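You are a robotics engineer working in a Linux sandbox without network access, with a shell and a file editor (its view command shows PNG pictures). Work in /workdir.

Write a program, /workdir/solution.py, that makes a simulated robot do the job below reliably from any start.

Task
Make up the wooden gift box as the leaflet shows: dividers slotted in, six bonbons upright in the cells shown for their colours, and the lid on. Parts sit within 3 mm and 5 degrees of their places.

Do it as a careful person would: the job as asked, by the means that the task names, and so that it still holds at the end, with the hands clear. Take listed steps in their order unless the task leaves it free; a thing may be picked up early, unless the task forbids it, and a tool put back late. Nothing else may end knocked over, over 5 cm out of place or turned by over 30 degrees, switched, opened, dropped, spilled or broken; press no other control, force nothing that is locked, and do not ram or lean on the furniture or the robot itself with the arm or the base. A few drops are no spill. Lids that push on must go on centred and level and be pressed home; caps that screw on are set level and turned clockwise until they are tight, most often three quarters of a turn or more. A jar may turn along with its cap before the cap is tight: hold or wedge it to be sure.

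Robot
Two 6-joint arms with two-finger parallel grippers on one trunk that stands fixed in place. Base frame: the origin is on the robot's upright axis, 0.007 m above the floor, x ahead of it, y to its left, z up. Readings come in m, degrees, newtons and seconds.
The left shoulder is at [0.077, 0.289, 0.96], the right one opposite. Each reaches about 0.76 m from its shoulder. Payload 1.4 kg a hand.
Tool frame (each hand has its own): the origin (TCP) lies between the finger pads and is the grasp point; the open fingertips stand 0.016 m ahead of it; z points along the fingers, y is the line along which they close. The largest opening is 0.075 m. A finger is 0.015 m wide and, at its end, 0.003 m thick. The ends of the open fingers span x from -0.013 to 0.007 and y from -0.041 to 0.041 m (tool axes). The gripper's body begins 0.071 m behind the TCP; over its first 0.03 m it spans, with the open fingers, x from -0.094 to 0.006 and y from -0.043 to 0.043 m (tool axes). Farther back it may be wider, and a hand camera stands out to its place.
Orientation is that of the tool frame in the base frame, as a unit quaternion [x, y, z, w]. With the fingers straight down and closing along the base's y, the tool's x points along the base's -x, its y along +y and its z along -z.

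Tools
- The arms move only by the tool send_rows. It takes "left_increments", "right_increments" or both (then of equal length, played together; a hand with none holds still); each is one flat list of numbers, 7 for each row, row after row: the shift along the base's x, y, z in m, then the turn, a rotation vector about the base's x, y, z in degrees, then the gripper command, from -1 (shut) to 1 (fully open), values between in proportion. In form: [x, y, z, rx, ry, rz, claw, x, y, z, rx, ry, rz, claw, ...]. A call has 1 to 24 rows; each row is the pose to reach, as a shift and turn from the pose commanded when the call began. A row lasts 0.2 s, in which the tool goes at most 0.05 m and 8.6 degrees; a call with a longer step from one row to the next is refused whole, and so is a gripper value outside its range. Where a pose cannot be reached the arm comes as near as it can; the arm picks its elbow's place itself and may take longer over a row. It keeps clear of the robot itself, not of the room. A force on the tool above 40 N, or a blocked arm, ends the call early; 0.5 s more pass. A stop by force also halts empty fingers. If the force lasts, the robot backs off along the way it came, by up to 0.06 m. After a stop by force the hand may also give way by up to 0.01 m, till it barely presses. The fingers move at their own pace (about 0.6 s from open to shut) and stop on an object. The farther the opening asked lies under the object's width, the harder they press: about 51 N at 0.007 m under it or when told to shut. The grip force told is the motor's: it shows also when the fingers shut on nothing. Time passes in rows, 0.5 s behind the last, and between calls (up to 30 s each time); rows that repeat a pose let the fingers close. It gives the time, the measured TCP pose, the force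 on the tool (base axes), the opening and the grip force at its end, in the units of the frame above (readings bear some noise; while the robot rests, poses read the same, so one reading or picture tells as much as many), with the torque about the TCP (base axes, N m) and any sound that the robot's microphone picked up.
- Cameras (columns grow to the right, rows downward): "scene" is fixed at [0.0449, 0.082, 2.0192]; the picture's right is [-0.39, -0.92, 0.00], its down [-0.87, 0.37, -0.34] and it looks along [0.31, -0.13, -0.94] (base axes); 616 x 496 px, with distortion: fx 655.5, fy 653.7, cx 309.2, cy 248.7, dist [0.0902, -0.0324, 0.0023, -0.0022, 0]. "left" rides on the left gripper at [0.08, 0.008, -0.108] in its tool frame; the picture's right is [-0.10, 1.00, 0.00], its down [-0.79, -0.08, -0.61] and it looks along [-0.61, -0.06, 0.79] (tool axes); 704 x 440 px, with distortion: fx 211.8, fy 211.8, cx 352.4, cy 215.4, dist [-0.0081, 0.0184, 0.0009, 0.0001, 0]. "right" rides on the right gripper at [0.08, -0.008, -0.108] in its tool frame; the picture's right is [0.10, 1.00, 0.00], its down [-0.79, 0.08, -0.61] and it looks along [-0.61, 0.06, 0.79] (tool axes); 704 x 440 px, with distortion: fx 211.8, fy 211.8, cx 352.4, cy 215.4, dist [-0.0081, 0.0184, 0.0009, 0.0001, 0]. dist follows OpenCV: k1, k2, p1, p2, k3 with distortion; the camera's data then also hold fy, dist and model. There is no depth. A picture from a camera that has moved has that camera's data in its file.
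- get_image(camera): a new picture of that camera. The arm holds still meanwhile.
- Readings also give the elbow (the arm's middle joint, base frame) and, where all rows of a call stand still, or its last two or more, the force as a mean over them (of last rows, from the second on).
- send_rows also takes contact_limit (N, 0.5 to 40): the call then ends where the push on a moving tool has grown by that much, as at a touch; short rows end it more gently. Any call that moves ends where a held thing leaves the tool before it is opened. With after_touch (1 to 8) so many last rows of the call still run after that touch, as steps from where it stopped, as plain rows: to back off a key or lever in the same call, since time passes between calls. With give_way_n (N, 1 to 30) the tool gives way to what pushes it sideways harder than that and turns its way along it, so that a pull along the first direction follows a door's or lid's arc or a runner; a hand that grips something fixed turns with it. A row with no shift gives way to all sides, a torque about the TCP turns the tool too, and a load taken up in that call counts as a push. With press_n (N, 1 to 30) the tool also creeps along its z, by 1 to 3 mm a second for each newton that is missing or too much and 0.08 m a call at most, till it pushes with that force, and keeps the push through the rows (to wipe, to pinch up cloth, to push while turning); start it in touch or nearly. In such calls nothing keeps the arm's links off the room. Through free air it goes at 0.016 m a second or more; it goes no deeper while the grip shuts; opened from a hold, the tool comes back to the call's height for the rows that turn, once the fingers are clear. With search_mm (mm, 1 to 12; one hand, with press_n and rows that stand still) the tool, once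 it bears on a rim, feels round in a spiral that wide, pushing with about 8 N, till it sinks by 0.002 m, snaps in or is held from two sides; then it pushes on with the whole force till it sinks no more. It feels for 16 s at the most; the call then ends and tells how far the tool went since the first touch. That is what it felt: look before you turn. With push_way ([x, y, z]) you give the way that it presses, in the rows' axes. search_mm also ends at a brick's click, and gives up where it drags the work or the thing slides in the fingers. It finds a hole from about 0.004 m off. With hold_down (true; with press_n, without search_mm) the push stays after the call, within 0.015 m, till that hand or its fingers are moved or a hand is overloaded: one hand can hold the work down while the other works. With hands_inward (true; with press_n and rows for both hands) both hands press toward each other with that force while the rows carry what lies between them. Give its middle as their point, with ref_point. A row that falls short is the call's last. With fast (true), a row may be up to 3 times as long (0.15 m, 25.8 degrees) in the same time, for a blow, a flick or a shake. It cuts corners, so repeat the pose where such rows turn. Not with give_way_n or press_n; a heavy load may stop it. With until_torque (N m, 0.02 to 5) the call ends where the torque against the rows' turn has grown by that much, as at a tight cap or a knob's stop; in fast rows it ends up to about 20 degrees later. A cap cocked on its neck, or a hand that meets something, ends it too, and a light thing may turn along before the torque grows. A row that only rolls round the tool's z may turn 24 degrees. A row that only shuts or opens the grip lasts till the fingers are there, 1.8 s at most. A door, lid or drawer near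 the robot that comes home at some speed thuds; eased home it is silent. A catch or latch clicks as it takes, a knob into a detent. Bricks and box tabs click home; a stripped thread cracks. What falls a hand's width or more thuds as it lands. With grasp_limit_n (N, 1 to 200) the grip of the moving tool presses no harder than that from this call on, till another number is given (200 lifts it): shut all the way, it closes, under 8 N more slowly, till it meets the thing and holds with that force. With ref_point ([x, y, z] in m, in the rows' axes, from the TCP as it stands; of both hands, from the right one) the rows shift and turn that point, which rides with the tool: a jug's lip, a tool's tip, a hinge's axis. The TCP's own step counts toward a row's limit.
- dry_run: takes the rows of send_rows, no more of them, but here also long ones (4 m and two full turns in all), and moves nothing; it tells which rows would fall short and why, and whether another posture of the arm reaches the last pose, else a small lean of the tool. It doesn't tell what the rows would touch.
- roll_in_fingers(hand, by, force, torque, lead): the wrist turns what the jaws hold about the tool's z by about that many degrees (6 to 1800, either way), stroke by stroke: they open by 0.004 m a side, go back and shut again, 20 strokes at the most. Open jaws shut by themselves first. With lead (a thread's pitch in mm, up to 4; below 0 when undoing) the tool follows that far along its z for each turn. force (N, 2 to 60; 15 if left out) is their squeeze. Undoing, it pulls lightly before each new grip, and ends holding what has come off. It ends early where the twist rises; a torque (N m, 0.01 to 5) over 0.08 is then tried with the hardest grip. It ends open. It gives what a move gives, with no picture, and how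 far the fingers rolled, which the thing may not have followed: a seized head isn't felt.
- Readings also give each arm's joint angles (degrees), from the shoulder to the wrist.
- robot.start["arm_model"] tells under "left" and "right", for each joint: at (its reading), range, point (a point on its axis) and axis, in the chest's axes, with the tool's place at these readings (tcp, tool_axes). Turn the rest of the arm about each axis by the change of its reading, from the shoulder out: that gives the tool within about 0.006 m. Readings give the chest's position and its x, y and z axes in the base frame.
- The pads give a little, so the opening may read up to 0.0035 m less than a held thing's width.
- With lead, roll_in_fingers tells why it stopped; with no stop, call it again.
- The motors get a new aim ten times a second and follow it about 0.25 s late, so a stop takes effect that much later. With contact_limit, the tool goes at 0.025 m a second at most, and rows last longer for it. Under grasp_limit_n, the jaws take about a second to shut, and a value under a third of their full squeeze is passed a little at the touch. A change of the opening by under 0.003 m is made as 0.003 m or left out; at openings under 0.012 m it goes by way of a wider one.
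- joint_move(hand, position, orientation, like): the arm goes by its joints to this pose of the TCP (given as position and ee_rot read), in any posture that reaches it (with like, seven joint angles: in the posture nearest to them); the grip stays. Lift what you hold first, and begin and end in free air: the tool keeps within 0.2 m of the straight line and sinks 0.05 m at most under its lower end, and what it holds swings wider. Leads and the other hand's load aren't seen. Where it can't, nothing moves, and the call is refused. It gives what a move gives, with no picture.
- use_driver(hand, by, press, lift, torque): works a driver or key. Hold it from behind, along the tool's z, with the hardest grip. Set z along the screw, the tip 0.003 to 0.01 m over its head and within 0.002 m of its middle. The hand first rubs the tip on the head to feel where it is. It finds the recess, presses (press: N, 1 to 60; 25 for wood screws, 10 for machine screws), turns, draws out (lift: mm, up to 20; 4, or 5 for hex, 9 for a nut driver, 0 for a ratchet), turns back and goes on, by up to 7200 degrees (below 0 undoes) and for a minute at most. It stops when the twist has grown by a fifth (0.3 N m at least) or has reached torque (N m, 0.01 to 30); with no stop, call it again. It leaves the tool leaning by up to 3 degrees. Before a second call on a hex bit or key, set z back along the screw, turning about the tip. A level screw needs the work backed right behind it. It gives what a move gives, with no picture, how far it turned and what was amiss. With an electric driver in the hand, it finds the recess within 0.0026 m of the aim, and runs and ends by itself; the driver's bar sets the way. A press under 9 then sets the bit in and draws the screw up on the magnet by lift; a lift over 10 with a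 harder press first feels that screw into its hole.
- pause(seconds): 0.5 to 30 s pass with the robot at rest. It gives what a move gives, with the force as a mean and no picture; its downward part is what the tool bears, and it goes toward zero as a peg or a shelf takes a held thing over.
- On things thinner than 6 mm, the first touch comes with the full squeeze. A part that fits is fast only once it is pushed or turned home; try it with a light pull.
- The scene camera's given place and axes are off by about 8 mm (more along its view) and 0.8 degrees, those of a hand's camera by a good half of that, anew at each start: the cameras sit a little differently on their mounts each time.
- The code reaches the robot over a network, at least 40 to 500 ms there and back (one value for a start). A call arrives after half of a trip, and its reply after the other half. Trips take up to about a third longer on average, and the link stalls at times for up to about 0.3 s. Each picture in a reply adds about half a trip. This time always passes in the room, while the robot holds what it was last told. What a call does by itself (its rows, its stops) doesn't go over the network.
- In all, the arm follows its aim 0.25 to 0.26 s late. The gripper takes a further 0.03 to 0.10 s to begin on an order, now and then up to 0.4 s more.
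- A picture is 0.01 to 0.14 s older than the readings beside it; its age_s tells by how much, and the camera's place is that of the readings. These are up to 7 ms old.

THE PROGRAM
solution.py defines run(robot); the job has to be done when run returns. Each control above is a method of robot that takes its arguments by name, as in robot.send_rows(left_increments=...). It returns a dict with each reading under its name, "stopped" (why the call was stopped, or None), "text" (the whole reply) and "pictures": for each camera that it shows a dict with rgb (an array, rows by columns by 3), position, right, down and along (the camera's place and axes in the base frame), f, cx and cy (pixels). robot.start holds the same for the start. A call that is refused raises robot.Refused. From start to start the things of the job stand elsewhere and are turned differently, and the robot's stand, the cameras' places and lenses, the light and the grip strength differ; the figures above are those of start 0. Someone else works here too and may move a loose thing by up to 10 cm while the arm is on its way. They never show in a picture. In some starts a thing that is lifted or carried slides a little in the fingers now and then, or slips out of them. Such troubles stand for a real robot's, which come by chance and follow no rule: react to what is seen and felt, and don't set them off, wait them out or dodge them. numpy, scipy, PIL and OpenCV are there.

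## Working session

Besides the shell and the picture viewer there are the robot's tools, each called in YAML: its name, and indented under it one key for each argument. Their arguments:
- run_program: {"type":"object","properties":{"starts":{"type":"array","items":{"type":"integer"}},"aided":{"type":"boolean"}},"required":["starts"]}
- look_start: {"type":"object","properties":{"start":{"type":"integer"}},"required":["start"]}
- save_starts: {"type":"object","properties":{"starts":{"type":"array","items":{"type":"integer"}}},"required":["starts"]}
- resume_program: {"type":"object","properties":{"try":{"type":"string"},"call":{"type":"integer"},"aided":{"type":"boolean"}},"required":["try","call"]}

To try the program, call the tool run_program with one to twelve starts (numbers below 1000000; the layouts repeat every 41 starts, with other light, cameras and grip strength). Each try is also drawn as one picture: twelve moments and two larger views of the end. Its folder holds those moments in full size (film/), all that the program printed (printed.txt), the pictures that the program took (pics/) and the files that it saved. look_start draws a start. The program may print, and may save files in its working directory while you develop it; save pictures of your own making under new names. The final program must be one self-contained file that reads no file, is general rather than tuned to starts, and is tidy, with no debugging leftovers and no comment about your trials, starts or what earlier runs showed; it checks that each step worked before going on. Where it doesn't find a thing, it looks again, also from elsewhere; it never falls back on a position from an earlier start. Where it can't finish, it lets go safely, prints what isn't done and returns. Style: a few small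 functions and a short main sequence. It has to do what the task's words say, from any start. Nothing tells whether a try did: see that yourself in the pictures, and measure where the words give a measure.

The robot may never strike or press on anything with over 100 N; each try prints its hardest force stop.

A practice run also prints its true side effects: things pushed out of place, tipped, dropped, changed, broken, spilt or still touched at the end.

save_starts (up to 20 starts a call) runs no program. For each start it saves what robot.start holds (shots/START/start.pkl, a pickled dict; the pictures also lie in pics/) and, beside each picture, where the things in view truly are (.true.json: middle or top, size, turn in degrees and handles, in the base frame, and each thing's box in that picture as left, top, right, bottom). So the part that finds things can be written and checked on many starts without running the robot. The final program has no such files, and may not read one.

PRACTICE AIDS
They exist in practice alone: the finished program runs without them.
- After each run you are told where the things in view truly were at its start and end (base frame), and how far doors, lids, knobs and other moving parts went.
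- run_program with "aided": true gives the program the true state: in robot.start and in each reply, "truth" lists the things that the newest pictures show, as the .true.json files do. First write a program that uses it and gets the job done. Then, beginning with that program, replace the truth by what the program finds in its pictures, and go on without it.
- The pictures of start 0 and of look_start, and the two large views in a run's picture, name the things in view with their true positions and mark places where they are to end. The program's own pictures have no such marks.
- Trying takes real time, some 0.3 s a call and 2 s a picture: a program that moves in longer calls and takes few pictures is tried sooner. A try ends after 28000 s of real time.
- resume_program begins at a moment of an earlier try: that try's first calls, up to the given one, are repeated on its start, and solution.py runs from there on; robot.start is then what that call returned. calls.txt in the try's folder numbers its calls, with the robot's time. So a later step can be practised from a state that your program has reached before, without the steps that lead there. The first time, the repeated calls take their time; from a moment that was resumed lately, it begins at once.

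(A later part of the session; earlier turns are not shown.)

```bash
cd /workdir && cat src/g_steps.py
```

```text
# ---------------------------------------------------------------------------------- handling

ROUGHLY = (2.5, 2.5, 3, 3, 3, 3)
CLOSELY = (1.5, 1.3, 1.5, 2, 2, 1.5)
EXACTLY = (0.9, 0.9, 1.8, 2, 1.5, 0.8)


# How far a thing may be found to have shifted and turned in the fingers.
PLAY = {"box": (0.15, 0.2, 1, 0.5, 2, 0.5), "divider": (1.5, 0.2, 0.01, 0.5, 0.01, 0.5),
        "lid": (0.15, 0.2, 1, 0.5, 2, 0.5), "bonbon": (0.15, 0.2, 1, 0.01, 0.01, 0.01)}


def check_grasp(hand, view):
    """See that the thing is still in the fingers, and note if it has slid in them."""
    thing, before = hand.held, hand.tool @ hand.grasp
    if not hand.is_gripping():
        raise Trouble(f"the {thing.name} is not in the hand")
    with suppress(Trouble):
        frame, quality = fit(view, thing.shape, before, PLAY[thing.kind], pivot=hand.hold.spot)
        points, pixels, _ = view.project(thing.shape, frame)
        if quality > 0.55 and norm(view.pixels(before, points) - pixels, axis=1).max() > 1:
            hand.grasp = inv(hand.tool) @ frame
    if thing.kind == "divider" and abs((inv(before) @ hand.tool @ hand.grasp)[0, 3]) > 1.2:
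        raise Trouble(f"the {thing.name} has slid in the fingers")


def observe(bench, hand, goal):
    """Look at the goal, and at what the hand brings to the box."""
    view, before = hand.look(), goal.pose
    if not bench.find(bench.unobstructed(view, hand), goal) or norm(offsets_of(inv(before) @ goal.pose)) > 25:
        raise Trouble(f"the {goal.name} is not where it was")
    if hand.held and goal is bench.box:
        check_grasp(hand, bench.inside(view, hand.held, hand.tool @ hand.grasp))
    return view


def steer(bench, hand, goal, offset, tolerance):
    """Bring what the hand holds, or is about to hold, to this offset from the goal."""
    for lenience in (1, 1, 1.2, 1.4, 1.7, 2, 2):
        before = goal.pose
        hand.settle(before @ offset @ inv(hand.grasp))
        ray = unit(observe(bench, hand, goal).eye(goal.pose))
        if goal.soft and not goal.home:     # only its width tells how far off it is: pool the looks
            change = (inv(before) @ goal.pose)[:3, 3]
            goal.place(before @ pose(change - ray * dot(ray, change) / 2))
        error = offsets_of(inv(goal.pose @ offset) @ hand.tool @ hand.grasp)
        if (abs(error) / tolerance).max() < lenience:
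            return
        if error[2] > 5.5:
            break
    raise Trouble(f"the hand does not come into line with the {goal.name}")


def lead(bench, hand, *offsets, step=5, sway=0):
    """Take the held part through these offsets from the box."""
    hand.glide(*[bench.box.pose @ offset @ inv(hand.grasp) for offset in offsets], step=step, sway=sway)


def sink(bench, hand, *offsets, **manner):
    """Lead the held part down through these offsets; tells how far above the last one it stays."""
    lead(bench, hand, *offsets, **manner)
    observe(bench, hand, bench.box)
    height = (inv(bench.box.pose) @ hand.tool @ hand.grasp)[2, 3]
    if height > max(offsets[-1][2, 3] + 4, hand.held.seat[2, 3] + 2.5):
        raise Trouble(f"the {hand.held.name} is caught")
    return height - offsets[-1][2, 3]


def pick(bench, thing, plan):
    """Take hold of the thing as planned and lift it a little."""
    hand, hold, boxed = plan.hand, plan.hold, thing.home is bench.box
    hand.hold, hand.grasp = hold, inv(hold.tool)
    above = shift(z=36 if boxed else 24) @ plan.facing @ hold.tool
    hand.spread = SNUG if boxed and thing.soft else hold.width + (8 if boxed else 16)
    hand.grip(hand.spread)
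    bench.go(hand, thing.pose @ above)
    observe(bench, hand, thing)
    hand.glide(thing.pose @ above)
    steer(bench, hand, thing, shift(z=14 * boxed) @ plan.facing, EXACTLY if boxed else CLOSELY)
    if boxed:
        hand.glide(thing.pose @ plan.facing @ hold.tool, step=3)
        observe(bench, hand, thing)
        if (inv(thing.pose) @ hand.tool @ hand.grasp)[2, 3] > 3.5:
            raise Trouble(f"the fingers do not get down to the {thing.name}")
    if thing.soft:
        hand.pinch()
    else:
        hand.grip(0)
    if not hand.is_gripping():
        hand.grip(hand.spread, GENTLY)
        if thing.soft:
            thing.lose(thing.pose)
        raise Trouble(f"the fingers have missed the {thing.name}")
    error = offsets_of(inv(hand.tool @ hand.grasp @ hold.spot) @ thing.pose @ plan.facing @ hold.spot)
    hand.grasp = hand.grasp @ hold.spot @ displaced(error * [1, 0, 1, 0, 1, 0]) @ inv(hold.spot)
    hand.held, hand.taken_at = thing, hand.tool
    thing.place(thing.pose)
    bench.shape_rack()
    hand.glide(shift(z=16) @ hand.tool, step=6)


def let_go(hand):
    hand.grip(hand.spread, GENTLY if hand.held.soft else 200)
    hand.held = None
    hand.glide(shift(z=45) @ hand.tool)


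def comes_free(bench, hand):
    """Draw the hand up out of the box, and go down again if the box has come along."""
    low = hand.tool
    hand.glide(shift(z=45) @ low)
    if bench.find(bench.unobstructed(hand.look(), hand), bench.box):
        return True
    hand.glide(low, step=5)
    return False


def slanted(seat, corner, inward, height, rise=0):
    """A pose over the seat in which one corner hangs lower than the next ones, by this rise."""
    sides = np.sign([*corner, 0])
    x, y = (np.degrees(rise / 2 / reach) if reach else 0 for reach in corner)
    return seat @ pose(height * UP - inward * sides) @ turn(-y, x, about=(*corner, 0))


def square_up(bench, hand):
    """Stand the held divider on top of the rack, which straightens it, and see how it is held."""
    rack, shape, spot = bench.rack, hand.held.shape, hand.hold.spot
    locate(bench, rack)
    stand = max((shift(-26, 0, RACK_TOP) @ turn(z=angle) @ shift(x=-spot[0, 3]) for angle in (90, -90)),
                key=lambda stand: slack(hand.side, rack.pose @ stand @ hand.hold.tool))
    hand.grasp = inv(hand.hold.tool)
    bench.go(hand, rack.pose @ shift(z=45) @ stand @ hand.hold.tool, height=125)
    observe(bench, hand, rack)
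    steer(bench, hand, rack, shift(z=35) @ stand, ROUGHLY)
    hand.glide(rack.pose @ stand @ hand.hold.tool, step=4)
    hand.press(16)
    observe(bench, hand, rack)
    frame = levelled(inv(rack.pose) @ hand.tool @ inv(hand.hold.tool))
    frame = rack.pose @ shift(z=RACK_TOP - frame[2, 3]) @ frame
    view, slips = hand.look(), np.arange(-15, 15, 0.5)
    wood = sample(view.colour("slat"), view.pixels(frame, grid(slips + shape.blocks[0, 0, 0], [0], [0])))
    frame = frame @ shift(x=slips[np.cumsum(wood).argmin()])
    hand.grasp = inv(hand.tool) @ fit(view, shape, frame, (2, 0.3, 0.1, 0.5, 0.1, 0.5), (3, 2, 1.5))[0]


def notch_shift(view, frame):
    """How far from its place the long divider's near notch is seen, as a dark line across it."""
    shifts = np.arange(-8, 4.1, 0.25)
    light = sample(view.tones[..., 0], view.pixels(frame, grid(shifts - CELL_X / 2, [0], [SLAT - 1.2])))
    return shifts[np.argmin(light - blurred(light, 10).ravel())]


def insert_long(bench, hand, seat):
    """Dip one end into its groove and draw it to the groove's back, so that the other end fits."""
    at = partial(slanted, shift(z=RIM - FLOOR) @ seat, (-LONG, 0))
    steer(bench, hand, bench.box, at(1.4, 4, 10), EXACTLY)
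    sink(bench, hand, at(1.4, -3.5, 10), at(-3, -4, 10), step=1, sway=1)
    if all(sink(bench, hand, at(-2, -6, 10), at(-6, -14, 10), step=0.7, sway=1.2) > 1.3 for _ in range(3)):
        raise Trouble("the long divider rests on the rim")
    if abs(notch_shift(hand.look(), hand.tool @ hand.grasp)) > 2.2:
        raise Trouble("the long divider has turned in the fingers")
    sink(bench, hand, at(0, -17), shift(z=-2.5) @ seat, step=2.5)
    let_go(hand)


def insert_short(bench, hand, seat):
    """Slip the divider between the walls end first, then set its notch over the long one's."""
    at = partial(slanted, shift(z=RIM - FLOOR) @ seat, (-SHORT, 0))
    steer(bench, hand, bench.box, at(5, 5, 12), ROUGHLY)
    sink(bench, hand, at(5, -6, 12), at(-3, -6, 12), at(-7, -6, 6), at(-7, -8), step=3)
    steer(bench, hand, bench.box, shift(z=SLAT + 4) @ seat, (2, 0.9, 2.5, 2, 2, 1))
    sink(bench, hand, shift(z=6) @ seat, step=1.2, sway=1.2)
    sink(bench, hand, shift(z=-2.5) @ seat, step=3)
    let_go(hand)


def insert_bonbon(bench, hand, seat):
    """Lower the bonbon into the middle of its cell."""
    bonbon = hand.held
    steer(bench, hand, bench.box, shift(z=22) @ seat, (2.5, 1.3, 3, 3, 3, 3))
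    steer(bench, hand, bench.box, shift(z=2.4) @ seat, (0.7, 0.6, 1.2, 3, 3, 3))
    bench.mishaps += hand.squeeze > FIRMLY
    hand.release()
    if not comes_free(bench, hand):
        hand.close_on(bonbon)
        hand.held = bonbon
        raise Trouble("the box has come up with the fingers")


def insert_lid(bench, hand, seat):
    """Dip one corner of the lid's plug into the box, draw it into the corner, and press it home."""
    at = partial(slanted, shift(z=PLUG) @ seat, (-64, -43))
    steer(bench, hand, bench.box, at(3.5, 4, 9), CLOSELY)
    lead(bench, hand, at(3.5, -4, 9), at(-2, -4.5, 9), at(-4, -6.5), step=2.5)
    hand.press(20)
    let_go(hand)


# ------------------------------------------------------------------------------------- steps

def free_places(bench, *movable, size=(72, 50)):
    """Places for a thing of this half size once these things are moved, and how tight each one is."""
    spots = patches(bench.table)

    def cells(frames, points):
        return (moved(frames, points) - spots[0, 0])[..., 1::-1] / PATCH

    for thing in movable:
        bench.bare |= (abs(moved(inv(thing.pose), spots)[..., :2]) < (82, 60)).all(-1) & (bench.top > 0)
    free = np.uint8(bench.bare)
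    for thing in bench.things:
        if (thing.home or thing) not in movable and not thing.lost:
            cv2.fillConvexPoly(free, cv2.convexHull(np.int32(cells(thing.pose, thing.shape.points).round())), 0)
    room = PATCH * cv2.distanceTransform(free, cv2.DIST_L2, 5)
    middles = spots[::2, ::2][room[::2, ::2] > size[1] + 5]
    places = np.concatenate([pose(middles) @ turn(z=angle) for angle in range(0, 360, 15)])
    gaps = sample(room, cells(places, dots(ring(*size, 0)))).min(1)
    return places[gaps > 14], np.maximum(35 - gaps[gaps > 14], 0) / 4


def filling_costs(bench, places):
    return sum(least_costs(bench, part, places @ part.seat) * (0.3 if part.round else 1)
               for part in bench.parts if not part.done)


def best_place(bench, *movable):
    """The free place at which the box is filled most easily, and what that costs."""
    places, costs = free_places(bench, *movable)
    carrying = least_costs(bench, bench.box, places)
    costs += filling_costs(bench, places) + np.where(carrying < 100, 3 + carrying / 10, np.inf)
    costs += norm((places - bench.box.pose)[:, :2, 3], axis=1) / 200
    return min(zip(costs, places), key=lambda choice: choice[0], default=(np.inf, None))


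def carry(bench, thing, place):
    """Set the box or the lid down at another place on the table."""
    locate(bench, thing)
    plan = best_plan(bench, thing, place)
    hand = plan.hand
    if not hand.held:
        pick(bench, thing, plan)
        hand.grasp = hand.grasp @ inv(plan.facing)
        hand.hold = plan.hold._replace(spot=plan.facing @ plan.hold.spot, tool=plan.facing @ plan.hold.tool)
    place = place @ best_plan(bench, thing, place).way
    bench.go(hand, shift(z=14) @ place @ inv(hand.grasp))
    check_grasp(hand, hand.look())
    hand.glide(shift(z=-1) @ place @ inv(hand.grasp), step=3)
    thing.place(place)
    let_go(hand)
    observe(bench, hand, thing)


def make_room(bench):
    """Set the box where the hands can fill it; on a crowded table the lid makes way for it."""
    box, lid = bench.box, bench.parts[-1]
    for thing in [box] + bench.parts:
        locate(bench, thing)
    staying = filling_costs(bench, np.array([box.pose]))[0]
    moving, place = best_place(bench, box)
    swapping, lid_place = best_place(bench, box, lid)
    if swapping + 10 < min(staying, moving):
        places, costs = free_places(bench, lid)
        costs += least_costs(bench, lid, places) + 100 * (norm((places - lid_place)[:, :2, 3], axis=1) < 185)
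        if costs.min(initial=100) < 100:
            persist(carry, bench, lid, places[costs.argmin()])
            moving, place = best_place(bench, box)
    if moving < staying:
        persist(carry, bench, box, place)


def cameras_over(bench, spot, hand=None):
    """Bring a hand's camera over the spot from several sides, as nearly from above as the arms allow."""
    tilts, yaws = grid(range(0, 41, 5), range(0, 360, 15)).T
    tools = np.array([spot @ turn(z=yaw) @ turn(y=-tilt) for tilt, yaw in zip(tilts, yaws)])
    tools = tools @ DOWN @ shift(-50, 0, -72)
    off_picture = np.clip((inv(tools) @ bench.box.pose)[:, 0, 3], 0, 100)
    costs = np.array([strain(one, tools) + tilts / 10 + off_picture / 60 + (one is not hand) for one in bench.hands])
    for _ in range(3 if costs.min() < np.inf else 0):
        which, best = np.unravel_index(costs.argmin(), costs.shape)
        bench.go(bench.hands[which], tools[best])
        yield bench.hands[which]
        costs[:, abs(wrapped(yaws - yaws[best])) < 40] += 5


def looks_into(bench, hand, cell):
    return (observe(bench, one, bench.box) for one in cameras_over(bench, cell, hand))


def looks_at_lid(bench, hand, seat):
    for height in (45, 65, 85):
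        bench.go(hand, shift(z=height) @ seat @ hand.hold.tool)
        yield hand.look()


def check_divider(bench, divider, view, seat):
    """How far a divider is seen to be askew; its top is lighter and redder than what lies beside it."""
    box, angles = bench.box, np.arange(-16, 16.1, 0.5)
    points = grid(np.linspace(-0.9, 0.9, 40) * divider.shape.blocks[0, 1, 0], [0, -3.2, 3.2], [SLAT])
    pixels = view.pixels(box.pose @ seat @ [turn(z=angle) for angle in angles], points)
    glow = (sample(view.tones, pixels) @ [0.5, 1, 0]).reshape(len(angles), -1, 3)
    ridge = np.clip(glow @ [1, -0.5, -0.5], -0.3, 0.3).mean(1)
    if ridge.max() < 0.04:
        return None
    divider.place(box.pose @ seat @ turn(z=angles[ridge.argmax()] / 2), box)
    return 0.6 * abs(angles[ridge.argmax()])


def note_in_cell(bench, bonbon, cell, offset, angle=0):
    """Note where to take a bonbon: the fingers fit in only about the cell's middle, and draw it there."""
    offset = np.where(np.arange(2) == abs(offset).argmax(), offset, np.clip(offset, -0.7, 0.7))
    bonbon.place(bench.box.pose @ cell @ shift(*offset) @ turn(z=90 * round(angle / 90)), bench.box)


def check_bonbon(bench, bonbon, view, seat):
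    """How far from the middle of its cell a bonbon is seen to stand."""
    box = bench.box
    view = bench.inside(view, bonbon, box.pose @ seat)
    guesses = box.pose @ seat @ pose(grid([0, -4, 4], [0, -4, 4], [0]))
    frame, quality = best_match(view, bonbon.shape, guesses, (3, 3, 3, 0.01, 0.01, 0.01))
    if frame is None or norm((frame - guesses[0])[:2, 3]) > 15:
        return None
    spot, eye = (inv(box.pose @ seat) @ frame)[:3, 3], view.eye(frame) - 15 * UP
    offset = (spot - eye * spot[2] / eye[2])[:2]
    note_in_cell(bench, bonbon, seat, offset)
    return norm(offset) if quality > 0.7 else None      # one that has tipped over matches poorly


def check_lid(bench, lid, view, seat):
    """How far the lid is seen to stand proud or to slope."""
    seat = bench.box.pose @ seat
    frame, _ = best_match(view, LID, [seat], (3, 3, 3, 2, 2, 2))
    if frame is None:
        return None
    lid.place(frame)
    return max((inv(seat) @ frame)[2, 3], lean(inv(seat) @ frame))


def misfit(bench, part):
    """How far a part that has been put in is seen to be from its seat, in mm or degrees."""
    locate(bench, bench.box)
    hand, seat = part.plan.hand, part.seat @ part.plan.way
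    for view in (looks_at_lid if part.shape is LID else looks_into)(bench, hand, bench.box.pose @ seat):
        error = part.check(bench, part, view, seat)
        if error is not None:
            return error
    part.lose(bench.box.pose @ part.seat)
    return np.inf


def seek_in_cell(bench, bonbon, cell):
    """The bonbon as it is seen in this cell, standing or tipped, if it is there."""
    tipped = bonbon.tipped
    for view in looks_into(bench, None, bench.box.pose @ cell):
        if check_bonbon(bench, bonbon, view, cell) is not None:
            return bonbon
        tipped.lose(bench.box.pose @ cell)
        if bench.find(bench.inside(view, tipped, tipped.pose), tipped):
            frame = inv(bench.box.pose @ cell) @ tipped.pose
            if norm(frame[:2, 3]) < 15:
                note_in_cell(bench, tipped, cell, frame[:2, 3], heading(frame))
                return tipped
    return None if bonbon.lost else bonbon


def seek(bench, bonbon, near, or_elsewhere=True):
    """The bonbon as it is seen from above at about this place, standing or tipped, if it is there."""
    near = shift(*near[:2, 3], bench.table + DISH)
    bonbon.lose(near)
    for part in bench.parts:
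        if part.round and abs((inv(bench.box.pose @ part.seat) @ near)[:2, 3]).max() < 23:
            return seek_in_cell(bench, bonbon, part.seat)
    for view in (hand.look() for hand in cameras_over(bench, near)):
        for thing, least in ((bonbon, 0.75), (bonbon.tipped, 0.6)):
            thing.lose(near)
            if bench.find(view, thing, least) and norm((thing.pose - near)[:2, 3]) < 25:
                return thing
            if or_elsewhere and not thing.lost:
                return seek(bench, bonbon, thing.pose, False) or seek(bench, bonbon, near, False)
    return None


def likely_places(bench, bonbon, near):
    """Where a bonbon that was lost here may be: on the spot, in a free cell, or where its colour shows."""
    def distance(place):
        return norm((place - near)[:2, 3])

    yield near
    cells = [bench.box.pose @ part.seat for part in bench.parts if part.round and not part.done]
    yield from sorted((cell for cell in cells if 20 < distance(cell) < 110), key=distance)
    places = pose(patches(bench.table)[bench.top > 0])
    votes = sum(np.clip(colour_score(view, bonbon.shape, places) - 0.3, 0, 0.5) for view in looks_around(bench, near))
    for _ in range(3):
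        if votes.max() > 0.7:
            yield places[votes.argmax()]
            votes[norm(places - places[votes.argmax()], axis=(1, 2)) < 30] = 0


def stand_up(bench, tipped):
    """Turn a tipped bonbon onto its base, or else lay it where there is room and reach for that."""
    hold, = holds((0, 0, 8), 180, 28.4, 0, [38])
    raised = turn(y=-58, about=(-12.5, 0, 0)) @ hold.tool
    places, costs = free_places(bench, size=(50, 15))
    places = places @ shift(x=-35)
    here = (norm((places - tipped.pose)[:, :2, 3], axis=1) < 10) & (places[:, :3, 0] @ tipped.pose[:3, 0] > 0.98)
    here &= not any(hand.held for hand in bench.hands)
    costs += np.where(here, 0, 8 + least_costs(bench, tipped, places))
    costs = costs + [strain(hand, places @ hold.tool) + strain(hand, places @ raised) for hand in bench.hands]
    if costs.min(initial=100) >= 100:
        raise Impossible("there is no room to stand up a tipped bonbon")
    which, best = np.unravel_index(costs.argmin(), costs.shape)
    if here[best]:
        hand = bench.hands[which]
        pick(bench, tipped, Plan(hand, np.eye(4), hold, np.eye(4)))
        hand.glide(shift(z=12) @ tipped.pose @ raised, shift(z=-1) @ tipped.pose @ raised, step=6)
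        let_go(hand)
    else:
        carry(bench, tipped, places[best])


def recover(bench, bonbon):
    """Find a bonbon that has got away, and see that it stands upright."""
    for _ in range(6):
        if not any(hand.held for hand in bench.hands):
            sightings = (seek(bench, bonbon, near) for near in likely_places(bench, bonbon, bonbon.pose))
            found = next(filter(None, sightings), None)
            if found is bonbon:
                return
            if not found:
                raise Impossible(f"the {bonbon.name} is nowhere to be seen")
        bonbon.home, bonbon.offset, bonbon.lost = bonbon.tipped, np.eye(4), True
        stand_up(bench, bonbon.tipped)
    raise Impossible(f"the {bonbon.name} will not stand")


def put_in(bench, part):
    """Fetch the part, unless a hand holds it already, and set it into its seat."""
    locate(bench, bench.box)
    if part.round and part.lost:
        persist(recover, bench, part)
    if part.kind == "divider" and part.lost:
        raise Impossible(f"the {part.name} has fallen, and only an upright one can be taken")
    locate(bench, part)
    if least_costs(bench, part, [bench.box.pose @ part.seat]) >= 100:
        make_room(bench)
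    plan = best_plan(bench, part, bench.box.pose @ part.seat)
    hand, seat = plan.hand, part.seat @ plan.way
    if not hand.held:
        pick(bench, part, plan)
    elif part.kind == "divider":
        square_up(bench, hand)
    above = shift(z=RIM + 14 - seat[2, 3]) @ seat
    bench.go(hand, bench.box.pose @ above @ inv(hand.grasp))
    observe(bench, hand, bench.box)
    steer(bench, hand, bench.box, above, 4)
    part.insert(bench, hand, seat)
    part.plan = plan


def put_back(bench, hand):
    with suppress(Trouble):
        bench.go(hand, shift(z=10) @ hand.taken_at)
        hand.press(5)
        let_go(hand)


def back_off(bench):
    """Lift the hands clear of everything, and note if one has lost what it held."""
    bench.mishaps += 1
    for hand in bench.hands:
        with suppress(Trouble):
            part, spot = hand.held, (inv(bench.box.pose) @ hand.tool @ hand.grasp)[:3, 3]
            if part in bench.parts and (abs(spot) < (72, 50, RIM)).all() and not comes_free(bench, hand):
                hand.release()
                raise Impossible(f"the {part.name} is stuck in the box")
            if hand.tool[2, 3] < bench.table + 75:
                hand.glide(shift(z=bench.table + 80 - hand.tool[2, 3]) @ hand.tool, step=6)
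        if hand.held:
            hand.close_on(hand.held)
            if not hand.is_gripping():
                hand.held.lose(hand.tool @ hand.grasp)
                if hand.opening > 1:    # it hangs askew
                    put_back(bench, hand)
                hand.held = None


def persist(step, bench, *arguments):
    """Do the step, backing off and trying again when it goes wrong."""
    for _ in range(8):
        try:
            return step(bench, *arguments)
        except Trouble as trouble:
            print("Trying again:", trouble)
            back_off(bench)
    raise Impossible("a step went wrong too often")


def install(bench, part):
    """Put the part in, and again until it is seen to sit well; tells whether it had to be handled."""
    for tries, allowed in enumerate((2.5, 2.1, 2.3, 2.5, 2.7, 2.9)):
        if tries:
            persist(put_in, bench, part)
        part.done = part.plan is not None and persist(misfit, bench, part) < allowed
        if part.done:
            return tries > 0
        bench.mishaps += part.plan is not None
    raise Impossible(f"the {part.name} will not sit in its place")


def fill(bench, parts):
    """Install the parts in order; go over those put in before after any mishap, and at the end."""
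    for _ in range(25):
        bench.mishaps = 0
        handled = [install(bench, part) for part in parts if not bench.mishaps]
        if not any(handled) and not bench.mishaps:
            return
    raise Impossible("the parts keep nudging each other")


def stand_clear(bench):
    """Set down what a hand may still hold where it came from, and take both hands away."""
    for hand in bench.hands:
        if hand.held:
            put_back(bench, hand)
        with suppress(Trouble):
            hand.travel(station(hand, PARKED), bench.table + 110)
```

```bash
cd /workdir && cat src/h_main.py; cat dev/tail.py; cat dev/mk.sh; cat dev/r
```

```text
# --------------------------------------------------------------------------------------- job

def leaflet():
    """The parts in the order and at the places that the leaflet shows."""
    tilts = range(10, 41, 5)
    parts = [Thing("long divider", divider_shape(LONG),
                   holds((0, 0, 8.5), 0, 3, 18, range(-10, 41, 5)), shift(z=FLOOR), insert_long, check_divider)]
    grips = [hold for tilt in range(0, 41, 5) for hold in holds((11 + tilt / 7, 0, 8.5), 0, 3, 20, [tilt])]
    parts += [Thing("short divider", divider_shape(SHORT), grips, shift(x, 0, FLOOR) @ turn(z=90), insert_short, check_divider)
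              for x in (-CELL_X / 2, CELL_X / 2)]
    grips = [hold for roll, tilt in product((-8, 0, 8), tilts)
             for hold in holds((0, 0, 11.8 - tilt / 16), 0, 28.4, 13, [tilt], roll=roll)]
    any_way = [hold for roll, (yaw, cost) in product((-8, 0, 8), ((0, 3), (90, 1), (180, 0), (270, 1)))
               for hold in holds((0, 0, 9), yaw, 31, 13, range(10, 41, 10), cost, roll, least=21)]
    for y, row in ((CELL_Y, ("green", "brown", "pink")), (-CELL_Y, ("orange", "white", "purple"))):
        parts += [Thing(colour + " bonbon", Dome(colour), grips, shift(x, y, FLOOR), insert_bonbon, check_bonbon,
                        Thing("tipped bonbon", TippedDome(colour), any_way))
                  for x, colour in zip((CELL_X, 0, -CELL_X), row)]
    grips = holds((0, 0, 16), 0, 13.2, 20, tilts) + holds((0, 0, 16), 90, 47.2, 20, range(10, 46, 5), cost=1)
    return parts + [Thing("lid", LID, grips, shift(z=RIM - PLUG), insert_lid, check_lid)]


def run(robot):
    bench = Bench(robot, leaflet())
    try:
        persist(survey, bench)
        persist(make_room, bench)
        *contents, lid = bench.parts
        fill(bench, contents)
        install(bench, lid)
    except (Trouble, Impossible) as reason:
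        print(f"Stopping, as {reason}. Not in place:", ", ".join(p.name for p in bench.parts if not p.done))
    stand_clear(bench)


# ---- development only
import pickle as _pk, traceback as _tb, time as _time
np.set_printoptions(precision=1, suppress=True, linewidth=200)
REPLAY = False; _print = print; _out = []
def print(*a):
    _out.append(' '.join(str(x) for x in a))
    if REPLAY: _print(_out[-1])
    else: open('out.txt', 'a').write(_out[-1] + '\n')
class _Rec:
    def __init__(s, r): s.r = r; s.start = r.start; s.Refused = r.Refused; s.log = []; s.n = 0; s.truth = {}; s.t = 0
    def _do(s, name, kw):
        o = getattr(s.r, name)(**kw); s.n += 1
        c = dict(o)
        if c.get('pictures'): c['pictures'] = {k: {a: b for a, b in p.items() if a != 'rgb'} for k, p in c['pictures'].items()}
        s.log.append((name, kw, c)); s.t = o.get('t', s.t)
        if name == 'get_image': s.truth = o.get('truth', [])
        else:
            s.last = o; t = o['text']
            if o['stopped'] or 'reach' in t or 'sound' in t or 'heard' in t or 'thud' in t or 'click' in t: print('   #%d TEXT' % s.n, [l for l in t.split('\n') if not l.startswith(('left_', 'right_', 'chest', 't:'))])
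        return o
    def send_rows(s, **kw): return s._do('send_rows', kw)
    def get_image(s, **kw): return s._do('get_image', kw)
    def pause(s, **kw): return s._do('pause', kw)
_run = run
def run(robot):
    global REC
    REC = _Rec(robot); t0 = _time.process_time()
    try: _run(REC)
    except Exception: print(_tb.format_exc())
    print('END calls', REC.n, 'pics', sum(l[0] == 'get_image' for l in REC.log), 't', REC.t, 'cpu %.0f' % (_time.process_time() - t0))
    _print('\n'.join(l[-160:] for l in _out if l[:1] != ' ')[-120:])
    if not REPLAY: _pk.dump((robot.start, REC.log), open('log.pkl', 'wb'))
def _tp(t): return pose(np.array(t['centre']) * 1e3) @ turn(z=t['yaw'])
def _true(name, near):
    c = [t for t in REC.truth if name in t['name'] and (name != 'box' or t['name'] == 'wooden gift box')]
    return min(c, key=lambda t: norm(_tp(t)[:3, 3] - near[:3, 3])) if c else None
def _wrap(name, before=None, after=None):
    if name not in globals(): return
    f = globals()[name]
    def g(*a, **k):
        if before: before(*a, **k)
        r = f(*a, **k)
        if after: after(r, *a, **k)
        return r
    globals()[name] = g
_Q = {}
def _inbox(bench, thing, frame, seat=None):
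    b, p = _true('box', bench.box.pose), _true(thing.name, frame)
    if not (b and p): return ''
    B = _tp(b) @ shift(z=-20); B = B @ turn(z=180 * round(heading(inv(B) @ bench.box.pose) / 180))
    h = 12.5 if thing.soft else 14 if thing.name == 'lid' else 9
    return 'T%s %s' % (moved(inv(B @ (_Q['seat'] if seat is None else seat)), [_tp(p)[:3, 3]])[0] - [0, 0, h], p['tilt'])
def _obs(r, bench, hand, goal, *a, **k):
    f = hand.tool @ hand.grasp
    q = lambda t: '%.2f' % max([x[1] for x in _Q.get(id(t.shape), [(0, 0)])])
    F = np.array(REC.last[hand.name + '_wrist_force']).round().astype(int)
    if hand.held and goal is bench.box:
        print('  #%d' % REC.n, offsets_of(inv(goal.pose @ _Q['seat']) @ f), _inbox(bench, hand.held, f), 'q', q(goal), q(hand.held), 'slid', offsets_of(inv(hand.hold.spot) @ hand.hold.tool @ hand.grasp @ hand.hold.spot)[[0, 2, 4]], 'F%d' % F[2], 'w%.1f' % hand.opening)
    else: print('  #%d' % REC.n, goal.name, offsets_of(inv(goal.pose @ _Q['facing']) @ f), 'q', q(goal), 'F', F, 'z %.1f' % (goal.pose[2, 3] - bench.table))
def _pick(bench, thing, plan):
    _Q.update(facing=plan.facing, hold=plan.hold.tool, seat=thing.seat @ plan.way)
    print(' PICK #%d' % REC.n, thing.name, plan.hand.name, 'at', thing.pose[:3, 3], 'tilt %.0f yaw %.0f' % (np.degrees(np.arcsin(plan.hold.tool[0, 2])), heading(thing.pose @ plan.facing @ plan.hold.tool)), 'to yaw %.0f' % heading(bench.box.pose @ _Q['seat'] @ plan.hold.tool), 'roll %.0f' % np.degrees(plan.hold.tool[2, 1]))
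def _fit(r, view, shape, *a, **k):
    if _Q.get('view') is not view.picture:
        for key in [key for key in _Q if isinstance(key, int)]: del _Q[key]
    _Q['view'] = view.picture; _Q.setdefault(id(shape), []).append(r)
    if REPLAY and (not KEEP or view.picture['n'] in KEEP): FITS.setdefault(view.picture['n'], [view]).append((shape, *r))
FITS = {}; KEEP = set()
_wrap('observe', after=_obs); _wrap('pick', before=_pick); _wrap('fit', after=_fit)
_wrap('carry', before=lambda b, t, p: print(' CARRY', t.name, offsets_of(t.pose)[[0, 1, 5]].astype(int), offsets_of(p)[[0, 1, 5]].astype(int)))
_wrap('survey', after=lambda r, b, *a: print(' SURVEY #%d table %.1f' % (REC.n, b.table), [h.errors for h in b.hands], 'missing', [p.name for p in b.parts if p.lost]))
def _bp(plan, bench, thing, seat): _Q.update(seat=thing.seat @ plan.way)
_wrap('best_plan', after=_bp); _wrap('back_off', before=lambda *a: print(' BACK #%d' % REC.n))
def _seat(r, b, p):
    S = p.seat @ p.plan.way; f, q = max(_Q.get(id(p.shape), [(p.pose, 0)]), key=lambda x: x[1])
    print(' SEAT #%d' % REC.n, p.name, '%.1f' % r, offsets_of(inv(b.box.pose @ S) @ f)[:2 if p.round else 6], _inbox(b, p, p.pose, S), '%.2f' % q)
_wrap('misfit', after=_seat)
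def _seek(r, b, p, near, *a):
    t = _true(p.name, near)
    print(' SEEK #%d' % REC.n, p.name[:2], near[:2, 3].astype(int), r and (r.name[:2], offsets_of(r.pose)[[0, 1, 5]].astype(int).tolist(), 'boxed' * bool(r.home)), ['%.2f' % max([x[1] for x in _Q.get(id(s.shape), [(0, 0)])]) for s in (p, p.tipped)], t and ('T', [round(c * 1e3) for c in t['centre']], t['tilt']))
_wrap('seek', after=_seek)
_wrap('square_up', after=lambda r, b, h: print(' SQUARED #%d' % REC.n, offsets_of(h.hold.tool @ h.grasp)))
cd /workdir; cat src/*.py $1 dev/tail.py > solution.py; python3 -c "import solution"
#!/bin/sh
cd /workdir; dev/b $1 | sed -E 's/(lo|sh)[0-9]+ 0\.[0-9](\/[0-9.]+)?; //g; s/[a-z]{2}[0-9]+ [01]\.[0-9](\/([01]\.[0-9]|2\.[0-5]))?; /./g'
```

```bash
cd /workdir && sh dev/mk.sh && wc -l solution.py && tail -c 300 solution.py && cat dev/b
```

```text
1631 solution.py
* bool(r.home)), ['%.2f' % max([x[1] for x in _Q.get(id(s.shape), [(0, 0)])]) for s in (p, p.tipped)], t and ('T', [round(c * 1e3) for c in t['centre']], t['tilt']))
_wrap('seek', after=_seek)
_wrap('square_up', after=lambda r, b, h: print(' SQUARED #%d' % REC.n, offsets_of(h.hold.tool @ h.grasp)))
#!/usr/bin/env python3
"""brief report of a batch"""
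import sys,glob,re
for d in sorted(glob.glob(f'/workdir/runs/{sys.argv[1]}*')):
    o=[]
    for l in open(d+'/out.txt'):
        l=l.strip();m=re.match(r'SEAT #(\d+) (\w+).*? (inf|[-\d.]+) \[.*?\] (?:T\[(.*?)\] (\d+))? ?([\d.]+)',l)
        if m:
            t=[float(x) for x in m[4].split()] if m[4] else None
            o.append('%s%s %s'%(m[2][:2],m[1],m[3])+('/%.1f'%(t[0]**2+t[1]**2)**.5+(' TILT'+m[5] if int(m[5])>2 else '') if t else ''))
        elif l.startswith('Trying'): o.append('!'+re.sub('the | bonbon| divider','',l[14:])[:42])
        elif l.startswith('BACK'): o[-1]+=l[5:]
        elif l.startswith(('Stopping','CARRY')) or 'Error' in l: o.append(re.sub(' +',' ',l)[:60])
        elif 'TEXT' in l and ('heard' in l or 'reach' in l): o.append(l.split()[0]+('reach' if 'reach' in l else re.search('heard[^\']*',l)[0]))
    print(d[14:],'; '.join(o))
```

run_program:
  starts: [247,248,249,250,251,252,253,254,255,256]
  aided: true

```text
start 247: the program ran to its end; ended at 1126 s after 473 calls; force stops 0; side effects: none; picture: runs/049_start247/film.png
truly, at the start (base frame, m): wooden gift box middle [0.577, -0.031, 0.76], turned 49.0 degrees; long divider middle [0.397, 0.133, 0.761], turned -5.0 degrees; short divider middle [0.394, 0.093, 0.761], turned -5.0 degrees; short divider middle [0.391, 0.053, 0.761], turned -5.0 degrees; brown bonbon middle [0.399, -0.257, 0.757], turned 92.0 degrees; purple bonbon middle [0.457, -0.255, 0.757], turned 92.0 degrees; green bonbon middle [0.458, -0.313, 0.757], turned 92.0 degrees; orange bonbon middle [0.515, -0.254, 0.757], turned 92.0 degrees; pink bonbon middle [0.516, -0.312, 0.757], turned 92.0 degrees; white bonbon middle [0.574, -0.31, 0.757], turned 92.0 degrees; gift box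 lid middle [0.607, 0.164, 0.755], turned -2.0 degrees; yellow bonbon middle [0.4, -0.315, 0.757], turned 92.0 degrees; slat rack middle [0.394, 0.093, 0.749], turned -95.0 degrees; bonbon dish middle [0.486, -0.284, 0.744], turned -88.0 degrees
truly, at the end (base frame, m): wooden gift box middle [0.443, -0.078, 0.76], turned -14.0 degrees; gift box lid middle [0.443, -0.078, 0.788], turned -14.0 degrees; yellow bonbon middle [0.4, -0.315, 0.757], turned 92.0 degrees; bonbon dish middle [0.486, -0.284, 0.744], turned -88.0 degrees; blue bonbon middle [0.572, -0.252, 0.757], turned 92.0 degrees; slat rack middle [0.394, 0.094, 0.749], turned -95.0 degrees
t hand): the held thing left the tool; the commanded pose is now the measured one
END calls 473 pics 161 t 1125.4 cpu 53

start 248: the program ran to its end; ended at 807 s after 350 calls; force stops 0; side effects: none; picture: runs/049_start248/film.png
truly, at the start (base frame, m): wooden gift box middle [0.427, 0.076, 0.769], turned 116.0 degrees; long divider middle [0.404, 0.288, 0.77], turned 36.0 degrees; short divider middle [0.428, 0.256, 0.77], turned 36.0 degrees; short divider middle [0.452, 0.224, 0.77], turned 36.0 degrees; brown bonbon middle [0.381, -0.081, 0.765], turned 93.0 degrees; purple bonbon middle [0.439, -0.079, 0.765], turned 93.0 degrees; green bonbon middle [0.441, -0.137, 0.765], turned 93.0 degrees; orange bonbon middle [0.497, -0.076, 0.765], turned 93.0 degrees; pink bonbon middle [0.499, -0.134, 0.765], turned 93.0 degrees; white bonbon middle [0.557, -0.131, 0.765], turned 93.0 degrees; gift box lid middle [0.575, 0.183, 0.763], turned -82.0 degrees; yellow bonbon middle [0.383, -0.139, 0.765], turned 93.0 degrees; slat rack middle [0.428, 0.256, 0.758], turned -54.0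 degrees; bonbon dish middle [0.469, -0.106, 0.753], turned -87.0 degrees; blue bonbon middle [0.555, -0.073, 0.765], turned 93.0 degrees
truly, at the end (base frame, m): wooden gift box middle [0.413, 0.079, 0.769], turned 118.0 degrees; gift box lid middle [0.413, 0.078, 0.797], turned -62.0 degrees; slat rack middle [0.427, 0.257, 0.758], turned -53.0 degrees; yellow bonbon middle [0.383, -0.139, 0.765], turned 93.0 degrees; bonbon dish middle [0.469, -0.106, 0.753], turned -87.0 degrees; price rail middle [0.65, 0.643, 0.775], turned 5.0 degrees
END calls 350 pics 119 t 807.3 cpu 38

start 249: the program ran to its end; ended at 536 s after 178 calls; force stops 0; side effects: none; picture: runs/049_start249/film.png
truly, at the start (base frame, m): wooden gift box middle [0.642, 0.003, 0.769], turned -56.0 degrees; long divider middle [0.464, 0.208, 0.77], turned -11.0 degrees; short divider middle [0.456, 0.169, 0.77], turned -11.0 degrees; short divider middle [0.448, 0.13, 0.77], turned -11.0 degrees; brown bonbon middle [0.438, -0.152, 0.765], turned 70.0 degrees; purple bonbon middle [0.493, -0.172, 0.765], turned 70.0 degrees; green bonbon middle [0.473, -0.226, 0.765], turned 70.0 degrees; orange bonbon middle [0.547, -0.191, 0.765], turned 70.0 degrees; pink bonbon middle [0.528, -0.246, 0.765], turned 70.0 degrees; white bonbon middle [0.582, -0.266, 0.765], turned 70.0 degrees; gift box lid middle [0.686, 0.236, 0.763], turned -90.0 degrees; yellow bonbon middle [0.419, -0.207, 0.765], turned 70.0 degrees; slat rack middle [0.456, 0.169, 0.758], turned -101.0 degrees; bonbon dish middle [0.51, -0.209, 0.753], turned -110.0 degrees
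truly, at the end (base frame, m): wooden gift box middle [0.642, 0.003, 0.769], turned -56.0 degrees; long divider middle [0.464, 0.208, 0.77], turned -11.0 degrees; short divider middle [0.456, 0.169, 0.77], turned -11.0 degrees; short divider middle [0.448, 0.13, 0.77], turned -11.0 degrees; brown bonbon middle [0.438, -0.152, 0.765], turned 70.0 degrees; purple bonbon middle [0.493, -0.172, 0.765], turned 70.0 degrees; green bonbon middle [0.473, -0.226, 0.765], turned 70.0 degrees; orange bonbon middle [0.547, -0.191, 0.765], turned 70.0 degrees; pink bonbon middle [0.528, -0.246, 0.765], turned 70.0 degrees; white bonbon middle [0.582, -0.266, 0.765], turned 70.0 degrees; gift box lid middle [0.686, 0.236, 0.763], turned -90.0 degrees; yellow bonbon middle [0.419, -0.207, 0.765], turned 70.0 degrees; slat rack middle [0.456, 0.169, 0.758], turned -101.0 degrees; bonbon dish middle [0.51, -0.209, 0.753], turned -110.0 degrees; blue bonbon middle [0.602, -0.211, 0.765], turned 70.0 degrees
bonbon, brown bonbon, pink bonbon, orange bonbon, white bonbon, purple bonbon, lid
END calls 178 pics 80 t 535.9 cpu 118

start 250: the program ran to its end; ended at 1140 s after 453 calls; force stops 0; side effects: none; picture: runs/049_start250/film.png
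truly, at the start (base frame, m): wooden gift box middle [0.562, -0.027, 0.753], turned 174.0 degrees; long divider middle [0.451, 0.264, 0.754], turned 6.0 degrees; short divider middle [0.455, 0.224, 0.754], turned 6.0 degrees; short divider middle [0.459, 0.184, 0.754], turned 6.0 degrees; brown bonbon middle [0.35, -0.123, 0.75], turned 86.0 degrees; purple bonbon middle [0.407, -0.127, 0.75], turned 86.0 degrees; green bonbon middle [0.403, -0.185, 0.75], turned 86.0 degrees; orange bonbon middle [0.465, -0.131, 0.75], turned 86.0 degrees; pink bonbon middle [0.461, -0.189, 0.75], turned 86.0 degrees; white bonbon middle [0.519, -0.193, 0.75], turned 86.0 degrees; gift box lid middle [0.61, 0.178, 0.748], turned -120.0 degrees; yellow bonbon middle [0.345, -0.181, 0.75], turned 86.0 degrees; bonbon dish middle [0.434, -0.158, 0.737], turned -94.0 degrees; blue bonbon middle [0.523, -0.136, 0.75], turned 86.0 degrees; slat rack middle [0.455, 0.224, 0.742], turned -84.0 degrees
truly, at the end (base frame, m): wooden gift box middle [0.443, 0.021, 0.753], turned -104.0 degrees; gift box lid middle [0.443, 0.021, 0.781], turned -105.0 degrees; yellow bonbon middle [0.345, -0.181, 0.75], turned 86.0 degrees; slat rack middle [0.456, 0.224, 0.742], turned -85.0 degrees; bonbon dish middle [0.434, -0.158, 0.737], turned -94.0 degrees; blue bonbon middle [0.523, -0.136, 0.75], turned 86.0 degrees
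is not where it was
Stopping, as the lid is nowhere to be seen. Not in place: lid
END calls 453 pics 147 t 1139.9 cpu 56

start 251: the program ran to its end; ended at 732 s after 328 calls; force stops 0; side effects: none; picture: runs/049_start251/film.png
truly, at the start (base frame, m): wooden gift box middle [0.311, 0.053, 0.768], turned -44.0 degrees; long divider middle [0.338, 0.277, 0.769], turned -18.0 degrees; short divider middle [0.326, 0.239, 0.769], turned -18.0 degrees; short divider middle [0.313, 0.201, 0.769], turned -18.0 degrees; brown bonbon middle [0.31, -0.164, 0.764], turned 97.0 degrees; purple bonbon middle [0.368, -0.157, 0.764], turned 97.0 degrees; green bonbon middle [0.375, -0.214, 0.764], turned 97.0 degrees; orange bonbon middle [0.425, -0.149, 0.764], turned 97.0 degrees; pink bonbon middle [0.432, -0.207, 0.764], turned 97.0 degrees; white bonbon middle [0.49, -0.199, 0.764], turned 97.0 degrees; gift box lid middle [0.493, 0.142, 0.762], turned 110.0 degrees; yellow bonbon middle [0.317, -0.221, 0.764], turned 97.0 degrees; bonbon dish middle [0.4, -0.182, 0.752], turned -83.0 degrees; slat rack middle [0.326, 0.239, 0.757], turned -108.0 degrees; blue bonbon middle [0.483, -0.142, 0.764], turned 97.0 degrees; gift box leaflet middle [0.73, 0.018, 0.88], turned -93.0 degrees
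truly, at the end (base frame, m): wooden gift box middle [0.313, 0.066, 0.768], turned -44.0 degrees; gift box lid middle [0.313, 0.065, 0.795], turned 136.0 degrees; slat rack middle [0.325, 0.238, 0.757], turned -108.0 degrees; yellow bonbon middle [0.317, -0.221, 0.764], turned 97.0 degrees; bonbon dish middle [0.4, -0.182, 0.752], turned -83.0 degrees; price rail middle [0.569, 0.586, 0.774], turned 2.0 degrees; cross brace middle [0.568, 0.632, 0.779], turned 2.0 degrees; blue bonbon middle [0.483, -0.142, 0.764], turned 97.0 degrees; header sign middle [0.566, 0.678, 0.793], turned 2.0 degrees; board rack middle [0.566, 0.678, 0.76], turned -88.0 degrees
END calls 328 pics 108 t 731.8 cpu 42

start 252: the program ran to its end; ended at 750 s after 356 calls; force stops 0; side effects: none; picture: runs/049_start252/film.png
truly, at the start (base frame, m): wooden gift box middle [0.384, 0.113, 0.761], turned 172.0 degrees; long divider middle [0.278, 0.37, 0.762], turned -11.0 degrees; short divider middle [0.271, 0.33, 0.762], turned -11.0 degrees; short divider middle [0.263, 0.291, 0.762], turned -11.0 degrees; brown bonbon middle [0.314, -0.033, 0.757], turned 94.0 degrees; purple bonbon middle [0.372, -0.03, 0.757], turned 94.0 degrees; green bonbon middle [0.375, -0.088, 0.757], turned 94.0 degrees; orange bonbon middle [0.43, -0.026, 0.757], turned 94.0 degrees; pink bonbon middle [0.433, -0.084, 0.757], turned 94.0 degrees; white bonbon middle [0.491, -0.081, 0.757], turned 94.0 degrees; gift box lid middle [0.5, 0.367, 0.755], turned 80.0 degrees; slat rack middle [0.271, 0.33, 0.75], turned -101.0 degrees; yellow bonbon middle [0.317, -0.091, 0.757], turned 94.0 degrees; bonbon dish middle [0.402, -0.057, 0.745], turned -86.0 degrees; blue bonbon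 middle [0.488, -0.023, 0.757], turned 94.0 degrees
truly, at the end (base frame, m): wooden gift box middle [0.374, 0.123, 0.761], turned 173.0 degrees; gift box lid middle [0.374, 0.123, 0.789], turned -7.0 degrees; slat rack middle [0.27, 0.329, 0.75], turned -100.0 degrees; yellow bonbon middle [0.317, -0.091, 0.757], turned 94.0 degrees; bonbon dish middle [0.402, -0.057, 0.745], turned -86.0 degrees; price rail middle [0.584, 0.695, 0.767], turned 2.0 degrees
Trying again: the long divider has slid in the fingers
END calls 356 pics 124 t 750.1 cpu 38

start 253: the program ran to its end; ended at 947 s after 373 calls; force stops 0; side effects: none; picture: runs/049_start253/film.png
truly, at the start (base frame, m): wooden gift box middle [0.538, 0.07, 0.755], turned -147.0 degrees; long divider middle [0.348, 0.242, 0.756], turned 28.0 degrees; short divider middle [0.367, 0.206, 0.756], turned 28.0 degrees; short divider middle [0.386, 0.171, 0.756], turned 28.0 degrees; brown bonbon middle [0.328, -0.071, 0.752], turned 83.0 degrees; purple bonbon middle [0.386, -0.079, 0.752], turned 83.0 degrees; green bonbon middle [0.379, -0.136, 0.752], turned 83.0 degrees; orange bonbon middle [0.444, -0.086, 0.752], turned 83.0 degrees; pink bonbon middle [0.436, -0.144, 0.752], turned 83.0 degrees; white bonbon middle [0.494, -0.151, 0.752], turned 83.0 degrees; gift box lid middle [0.575, 0.323, 0.75], turned 81.0 degrees; yellow bonbon middle [0.321, -0.129, 0.752], turned 83.0 degrees; slat rack middle [0.367, 0.206, 0.744], turned -62.0 degrees; bonbon dish middle [0.411, -0.111, 0.739], turned -97.0 degrees; blue bonbon middle [0.501, -0.093, 0.752], turned 83.0 degrees
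truly, at the end (base frame, m): wooden gift box middle [0.41, 0.053, 0.755], turned 179.0 degrees; gift box lid middle [0.411, 0.054, 0.783], turned -1.0 degrees; slat rack middle [0.366, 0.207, 0.744], turned -61.0 degrees; yellow bonbon middle [0.321, -0.129, 0.752], turned 83.0 degrees; bonbon dish middle [0.411, -0.111, 0.739], turned -97.0 degrees; blue bonbon middle [0.501, -0.093, 0.752], turned 83.0 degrees
END calls 373 pics 123 t 947.2 cpu 43

start 254: the program ran to its end; ended at 771 s after 338 calls; force stops 0; side effects: none; picture: runs/049_start254/film.png
truly, at the start (base frame, m): wooden gift box middle [0.486, 0.084, 0.757], turned 103.0 degrees; long divider middle [0.417, 0.318, 0.758], turned 9.0 degrees; short divider middle [0.423, 0.279, 0.758], turned 9.0 degrees; short divider middle [0.43, 0.239, 0.758], turned 9.0 degrees; brown bonbon middle [0.474, -0.076, 0.753], turned 80.0 degrees; purple bonbon middle [0.532, -0.087, 0.753], turned 80.0 degrees; green bonbon middle [0.521, -0.144, 0.753], turned 80.0 degrees; orange bonbon middle [0.589, -0.097, 0.753], turned 80.0 degrees; pink bonbon middle [0.578, -0.154, 0.753], turned 80.0 degrees; white bonbon middle [0.635, -0.164, 0.753], turned 80.0 degrees; gift box lid middle [0.562, 0.304, 0.751], turned -93.0 degrees; slat rack middle [0.423, 0.279, 0.746], turned -81.0 degrees; yellow bonbon middle [0.464, -0.133, 0.753], turned 80.0 degrees
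truly, at the end (base frame, m): wooden gift box middle [0.391, 0.106, 0.757], turned 90.0 degrees; long divider middle [0.39, 0.107, 0.751], turned -90.0 degrees; short divider middle [0.391, 0.085, 0.751], turned 11.0 degrees; short divider middle [0.39, 0.129, 0.751], turned 1.0 degrees; brown bonbon middle [0.378, -0.119, 0.749], turned 75.0 degrees; purple bonbon middle [0.532, -0.087, 0.753], turned 80.0 degrees; green bonbon middle [0.368, 0.151, 0.754], turned 167.0 degrees; orange bonbon middle [0.589, -0.097, 0.753], turned 80.0 degrees; pink bonbon middle [0.578, -0.154, 0.753], turned 80.0 degrees; white bonbon middle [0.635, -0.164, 0.753], turned 80.0 degrees; gift box lid middle [0.562, 0.304, 0.751], turned -93.0 degrees; slat rack middle [0.423, 0.279, 0.746], turned -81.0 degrees; yellow bonbon middle [0.464, -0.133, 0.753], turned 80.0 degrees; bonbon dish middle [0.555, -0.12, 0.741], turned -100.0 degrees
 place: brown bonbon, pink bonbon, orange bonbon, white bonbon, purple bonbon, lid
END calls 338 pics 104 t 770.7 cpu 54

start 255: the program ran to its end; ended at 1086 s after 467 calls; force stops 0; side effects: none; picture: runs/049_start255/film.png
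truly, at the start (base frame, m): wooden gift box middle [0.482, 0.09, 0.756], turned -174.0 degrees; long divider middle [0.338, 0.275, 0.757], turned -6.0 degrees; short divider middle [0.334, 0.235, 0.757], turned -6.0 degrees; short divider middle [0.33, 0.195, 0.757], turned -6.0 degrees; brown bonbon middle [0.382, -0.104, 0.753], turned 85.0 degrees; purple bonbon middle [0.44, -0.109, 0.753], turned 85.0 degrees; green bonbon middle [0.435, -0.167, 0.753], turned 85.0 degrees; orange bonbon middle [0.498, -0.114, 0.753], turned 85.0 degrees; pink bonbon middle [0.493, -0.172, 0.753], turned 85.0 degrees; white bonbon middle [0.55, -0.177, 0.753], turned 85.0 degrees; gift box lid middle [0.492, 0.281, 0.751], turned 91.0 degrees; slat rack middle [0.334, 0.235, 0.745], turned -96.0 degrees; yellow bonbon middle [0.377, -0.162, 0.753], turned 85.0 degrees; bonbon dish middle [0.466, -0.141, 0.74], turned -95.0 degrees; blue bonbon middle [0.556, -0.119, 0.753], turned 85.0 degrees
truly, at the end (base frame, m): wooden gift box middle [0.471, 0.094, 0.756], turned -173.0 degrees; gift box lid middle [0.471, 0.093, 0.784], turned -173.0 degrees; slat rack middle [0.334, 0.234, 0.745], turned -95.0 degrees; yellow bonbon middle [0.377, -0.162, 0.753], turned 85.0 degrees; bonbon dish middle [0.466, -0.141, 0.74], turned -95.0 degrees; price rail middle [0.631, 0.615, 0.762], turned 1.0 degrees; cross brace middle [0.63, 0.661, 0.768], turned 1.0 degrees; blue bonbon middle [0.556, -0.12, 0.753], turned 85.0 degrees
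e short divider has slid in the fingers
Trying again: the lid is not where it was
END calls 467 pics 163 t 1086.3 cpu 45

start 256: the program ran to its end; ended at 727 s after 349 calls; force stops 0; side effects: none; picture: runs/049_start256/film.png
truly, at the start (base frame, m): wooden gift box middle [0.455, 0.096, 0.754], turned -180.0 degrees; long divider middle [0.475, 0.308, 0.755], turned 2.0 degrees; short divider middle [0.476, 0.268, 0.755], turned 2.0 degrees; short divider middle [0.478, 0.228, 0.755], turned 2.0 degrees; brown bonbon middle [0.382, -0.107, 0.75], turned 82.0 degrees; purple bonbon middle [0.439, -0.115, 0.75], turned 82.0 degrees; green bonbon middle [0.431, -0.173, 0.75], turned 82.0 degrees; orange bonbon middle [0.496, -0.123, 0.75], turned 82.0 degrees; pink bonbon middle [0.489, -0.181, 0.75], turned 82.0 degrees; white bonbon middle [0.546, -0.188, 0.75], turned 82.0 degrees; gift box lid middle [0.605, 0.229, 0.748], turned -97.0 degrees; yellow bonbon middle [0.374, -0.165, 0.75], turned 82.0 degrees; slat rack middle [0.476, 0.268, 0.743], turned -88.0 degrees; bonbon dish middle [0.464, -0.148, 0.738], turned -98.0 degrees
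truly, at the end (base frame, m): wooden gift box middle [0.45, 0.11, 0.754], turned 179.0 degrees; gift box lid middle [0.45, 0.111, 0.782], turned 179.0 degrees; slat rack middle [0.476, 0.268, 0.743], turned -87.0 degrees; yellow bonbon middle [0.374, -0.165, 0.75], turned 82.0 degrees; bonbon dish middle [0.464, -0.148, 0.738], turned -98.0 degrees; blue bonbon middle [0.554, -0.131, 0.75], turned 82.0 degrees
Trying again: the hand does not come into line with the box
END calls 349 pics 121 t 726.7 cpu 42
```

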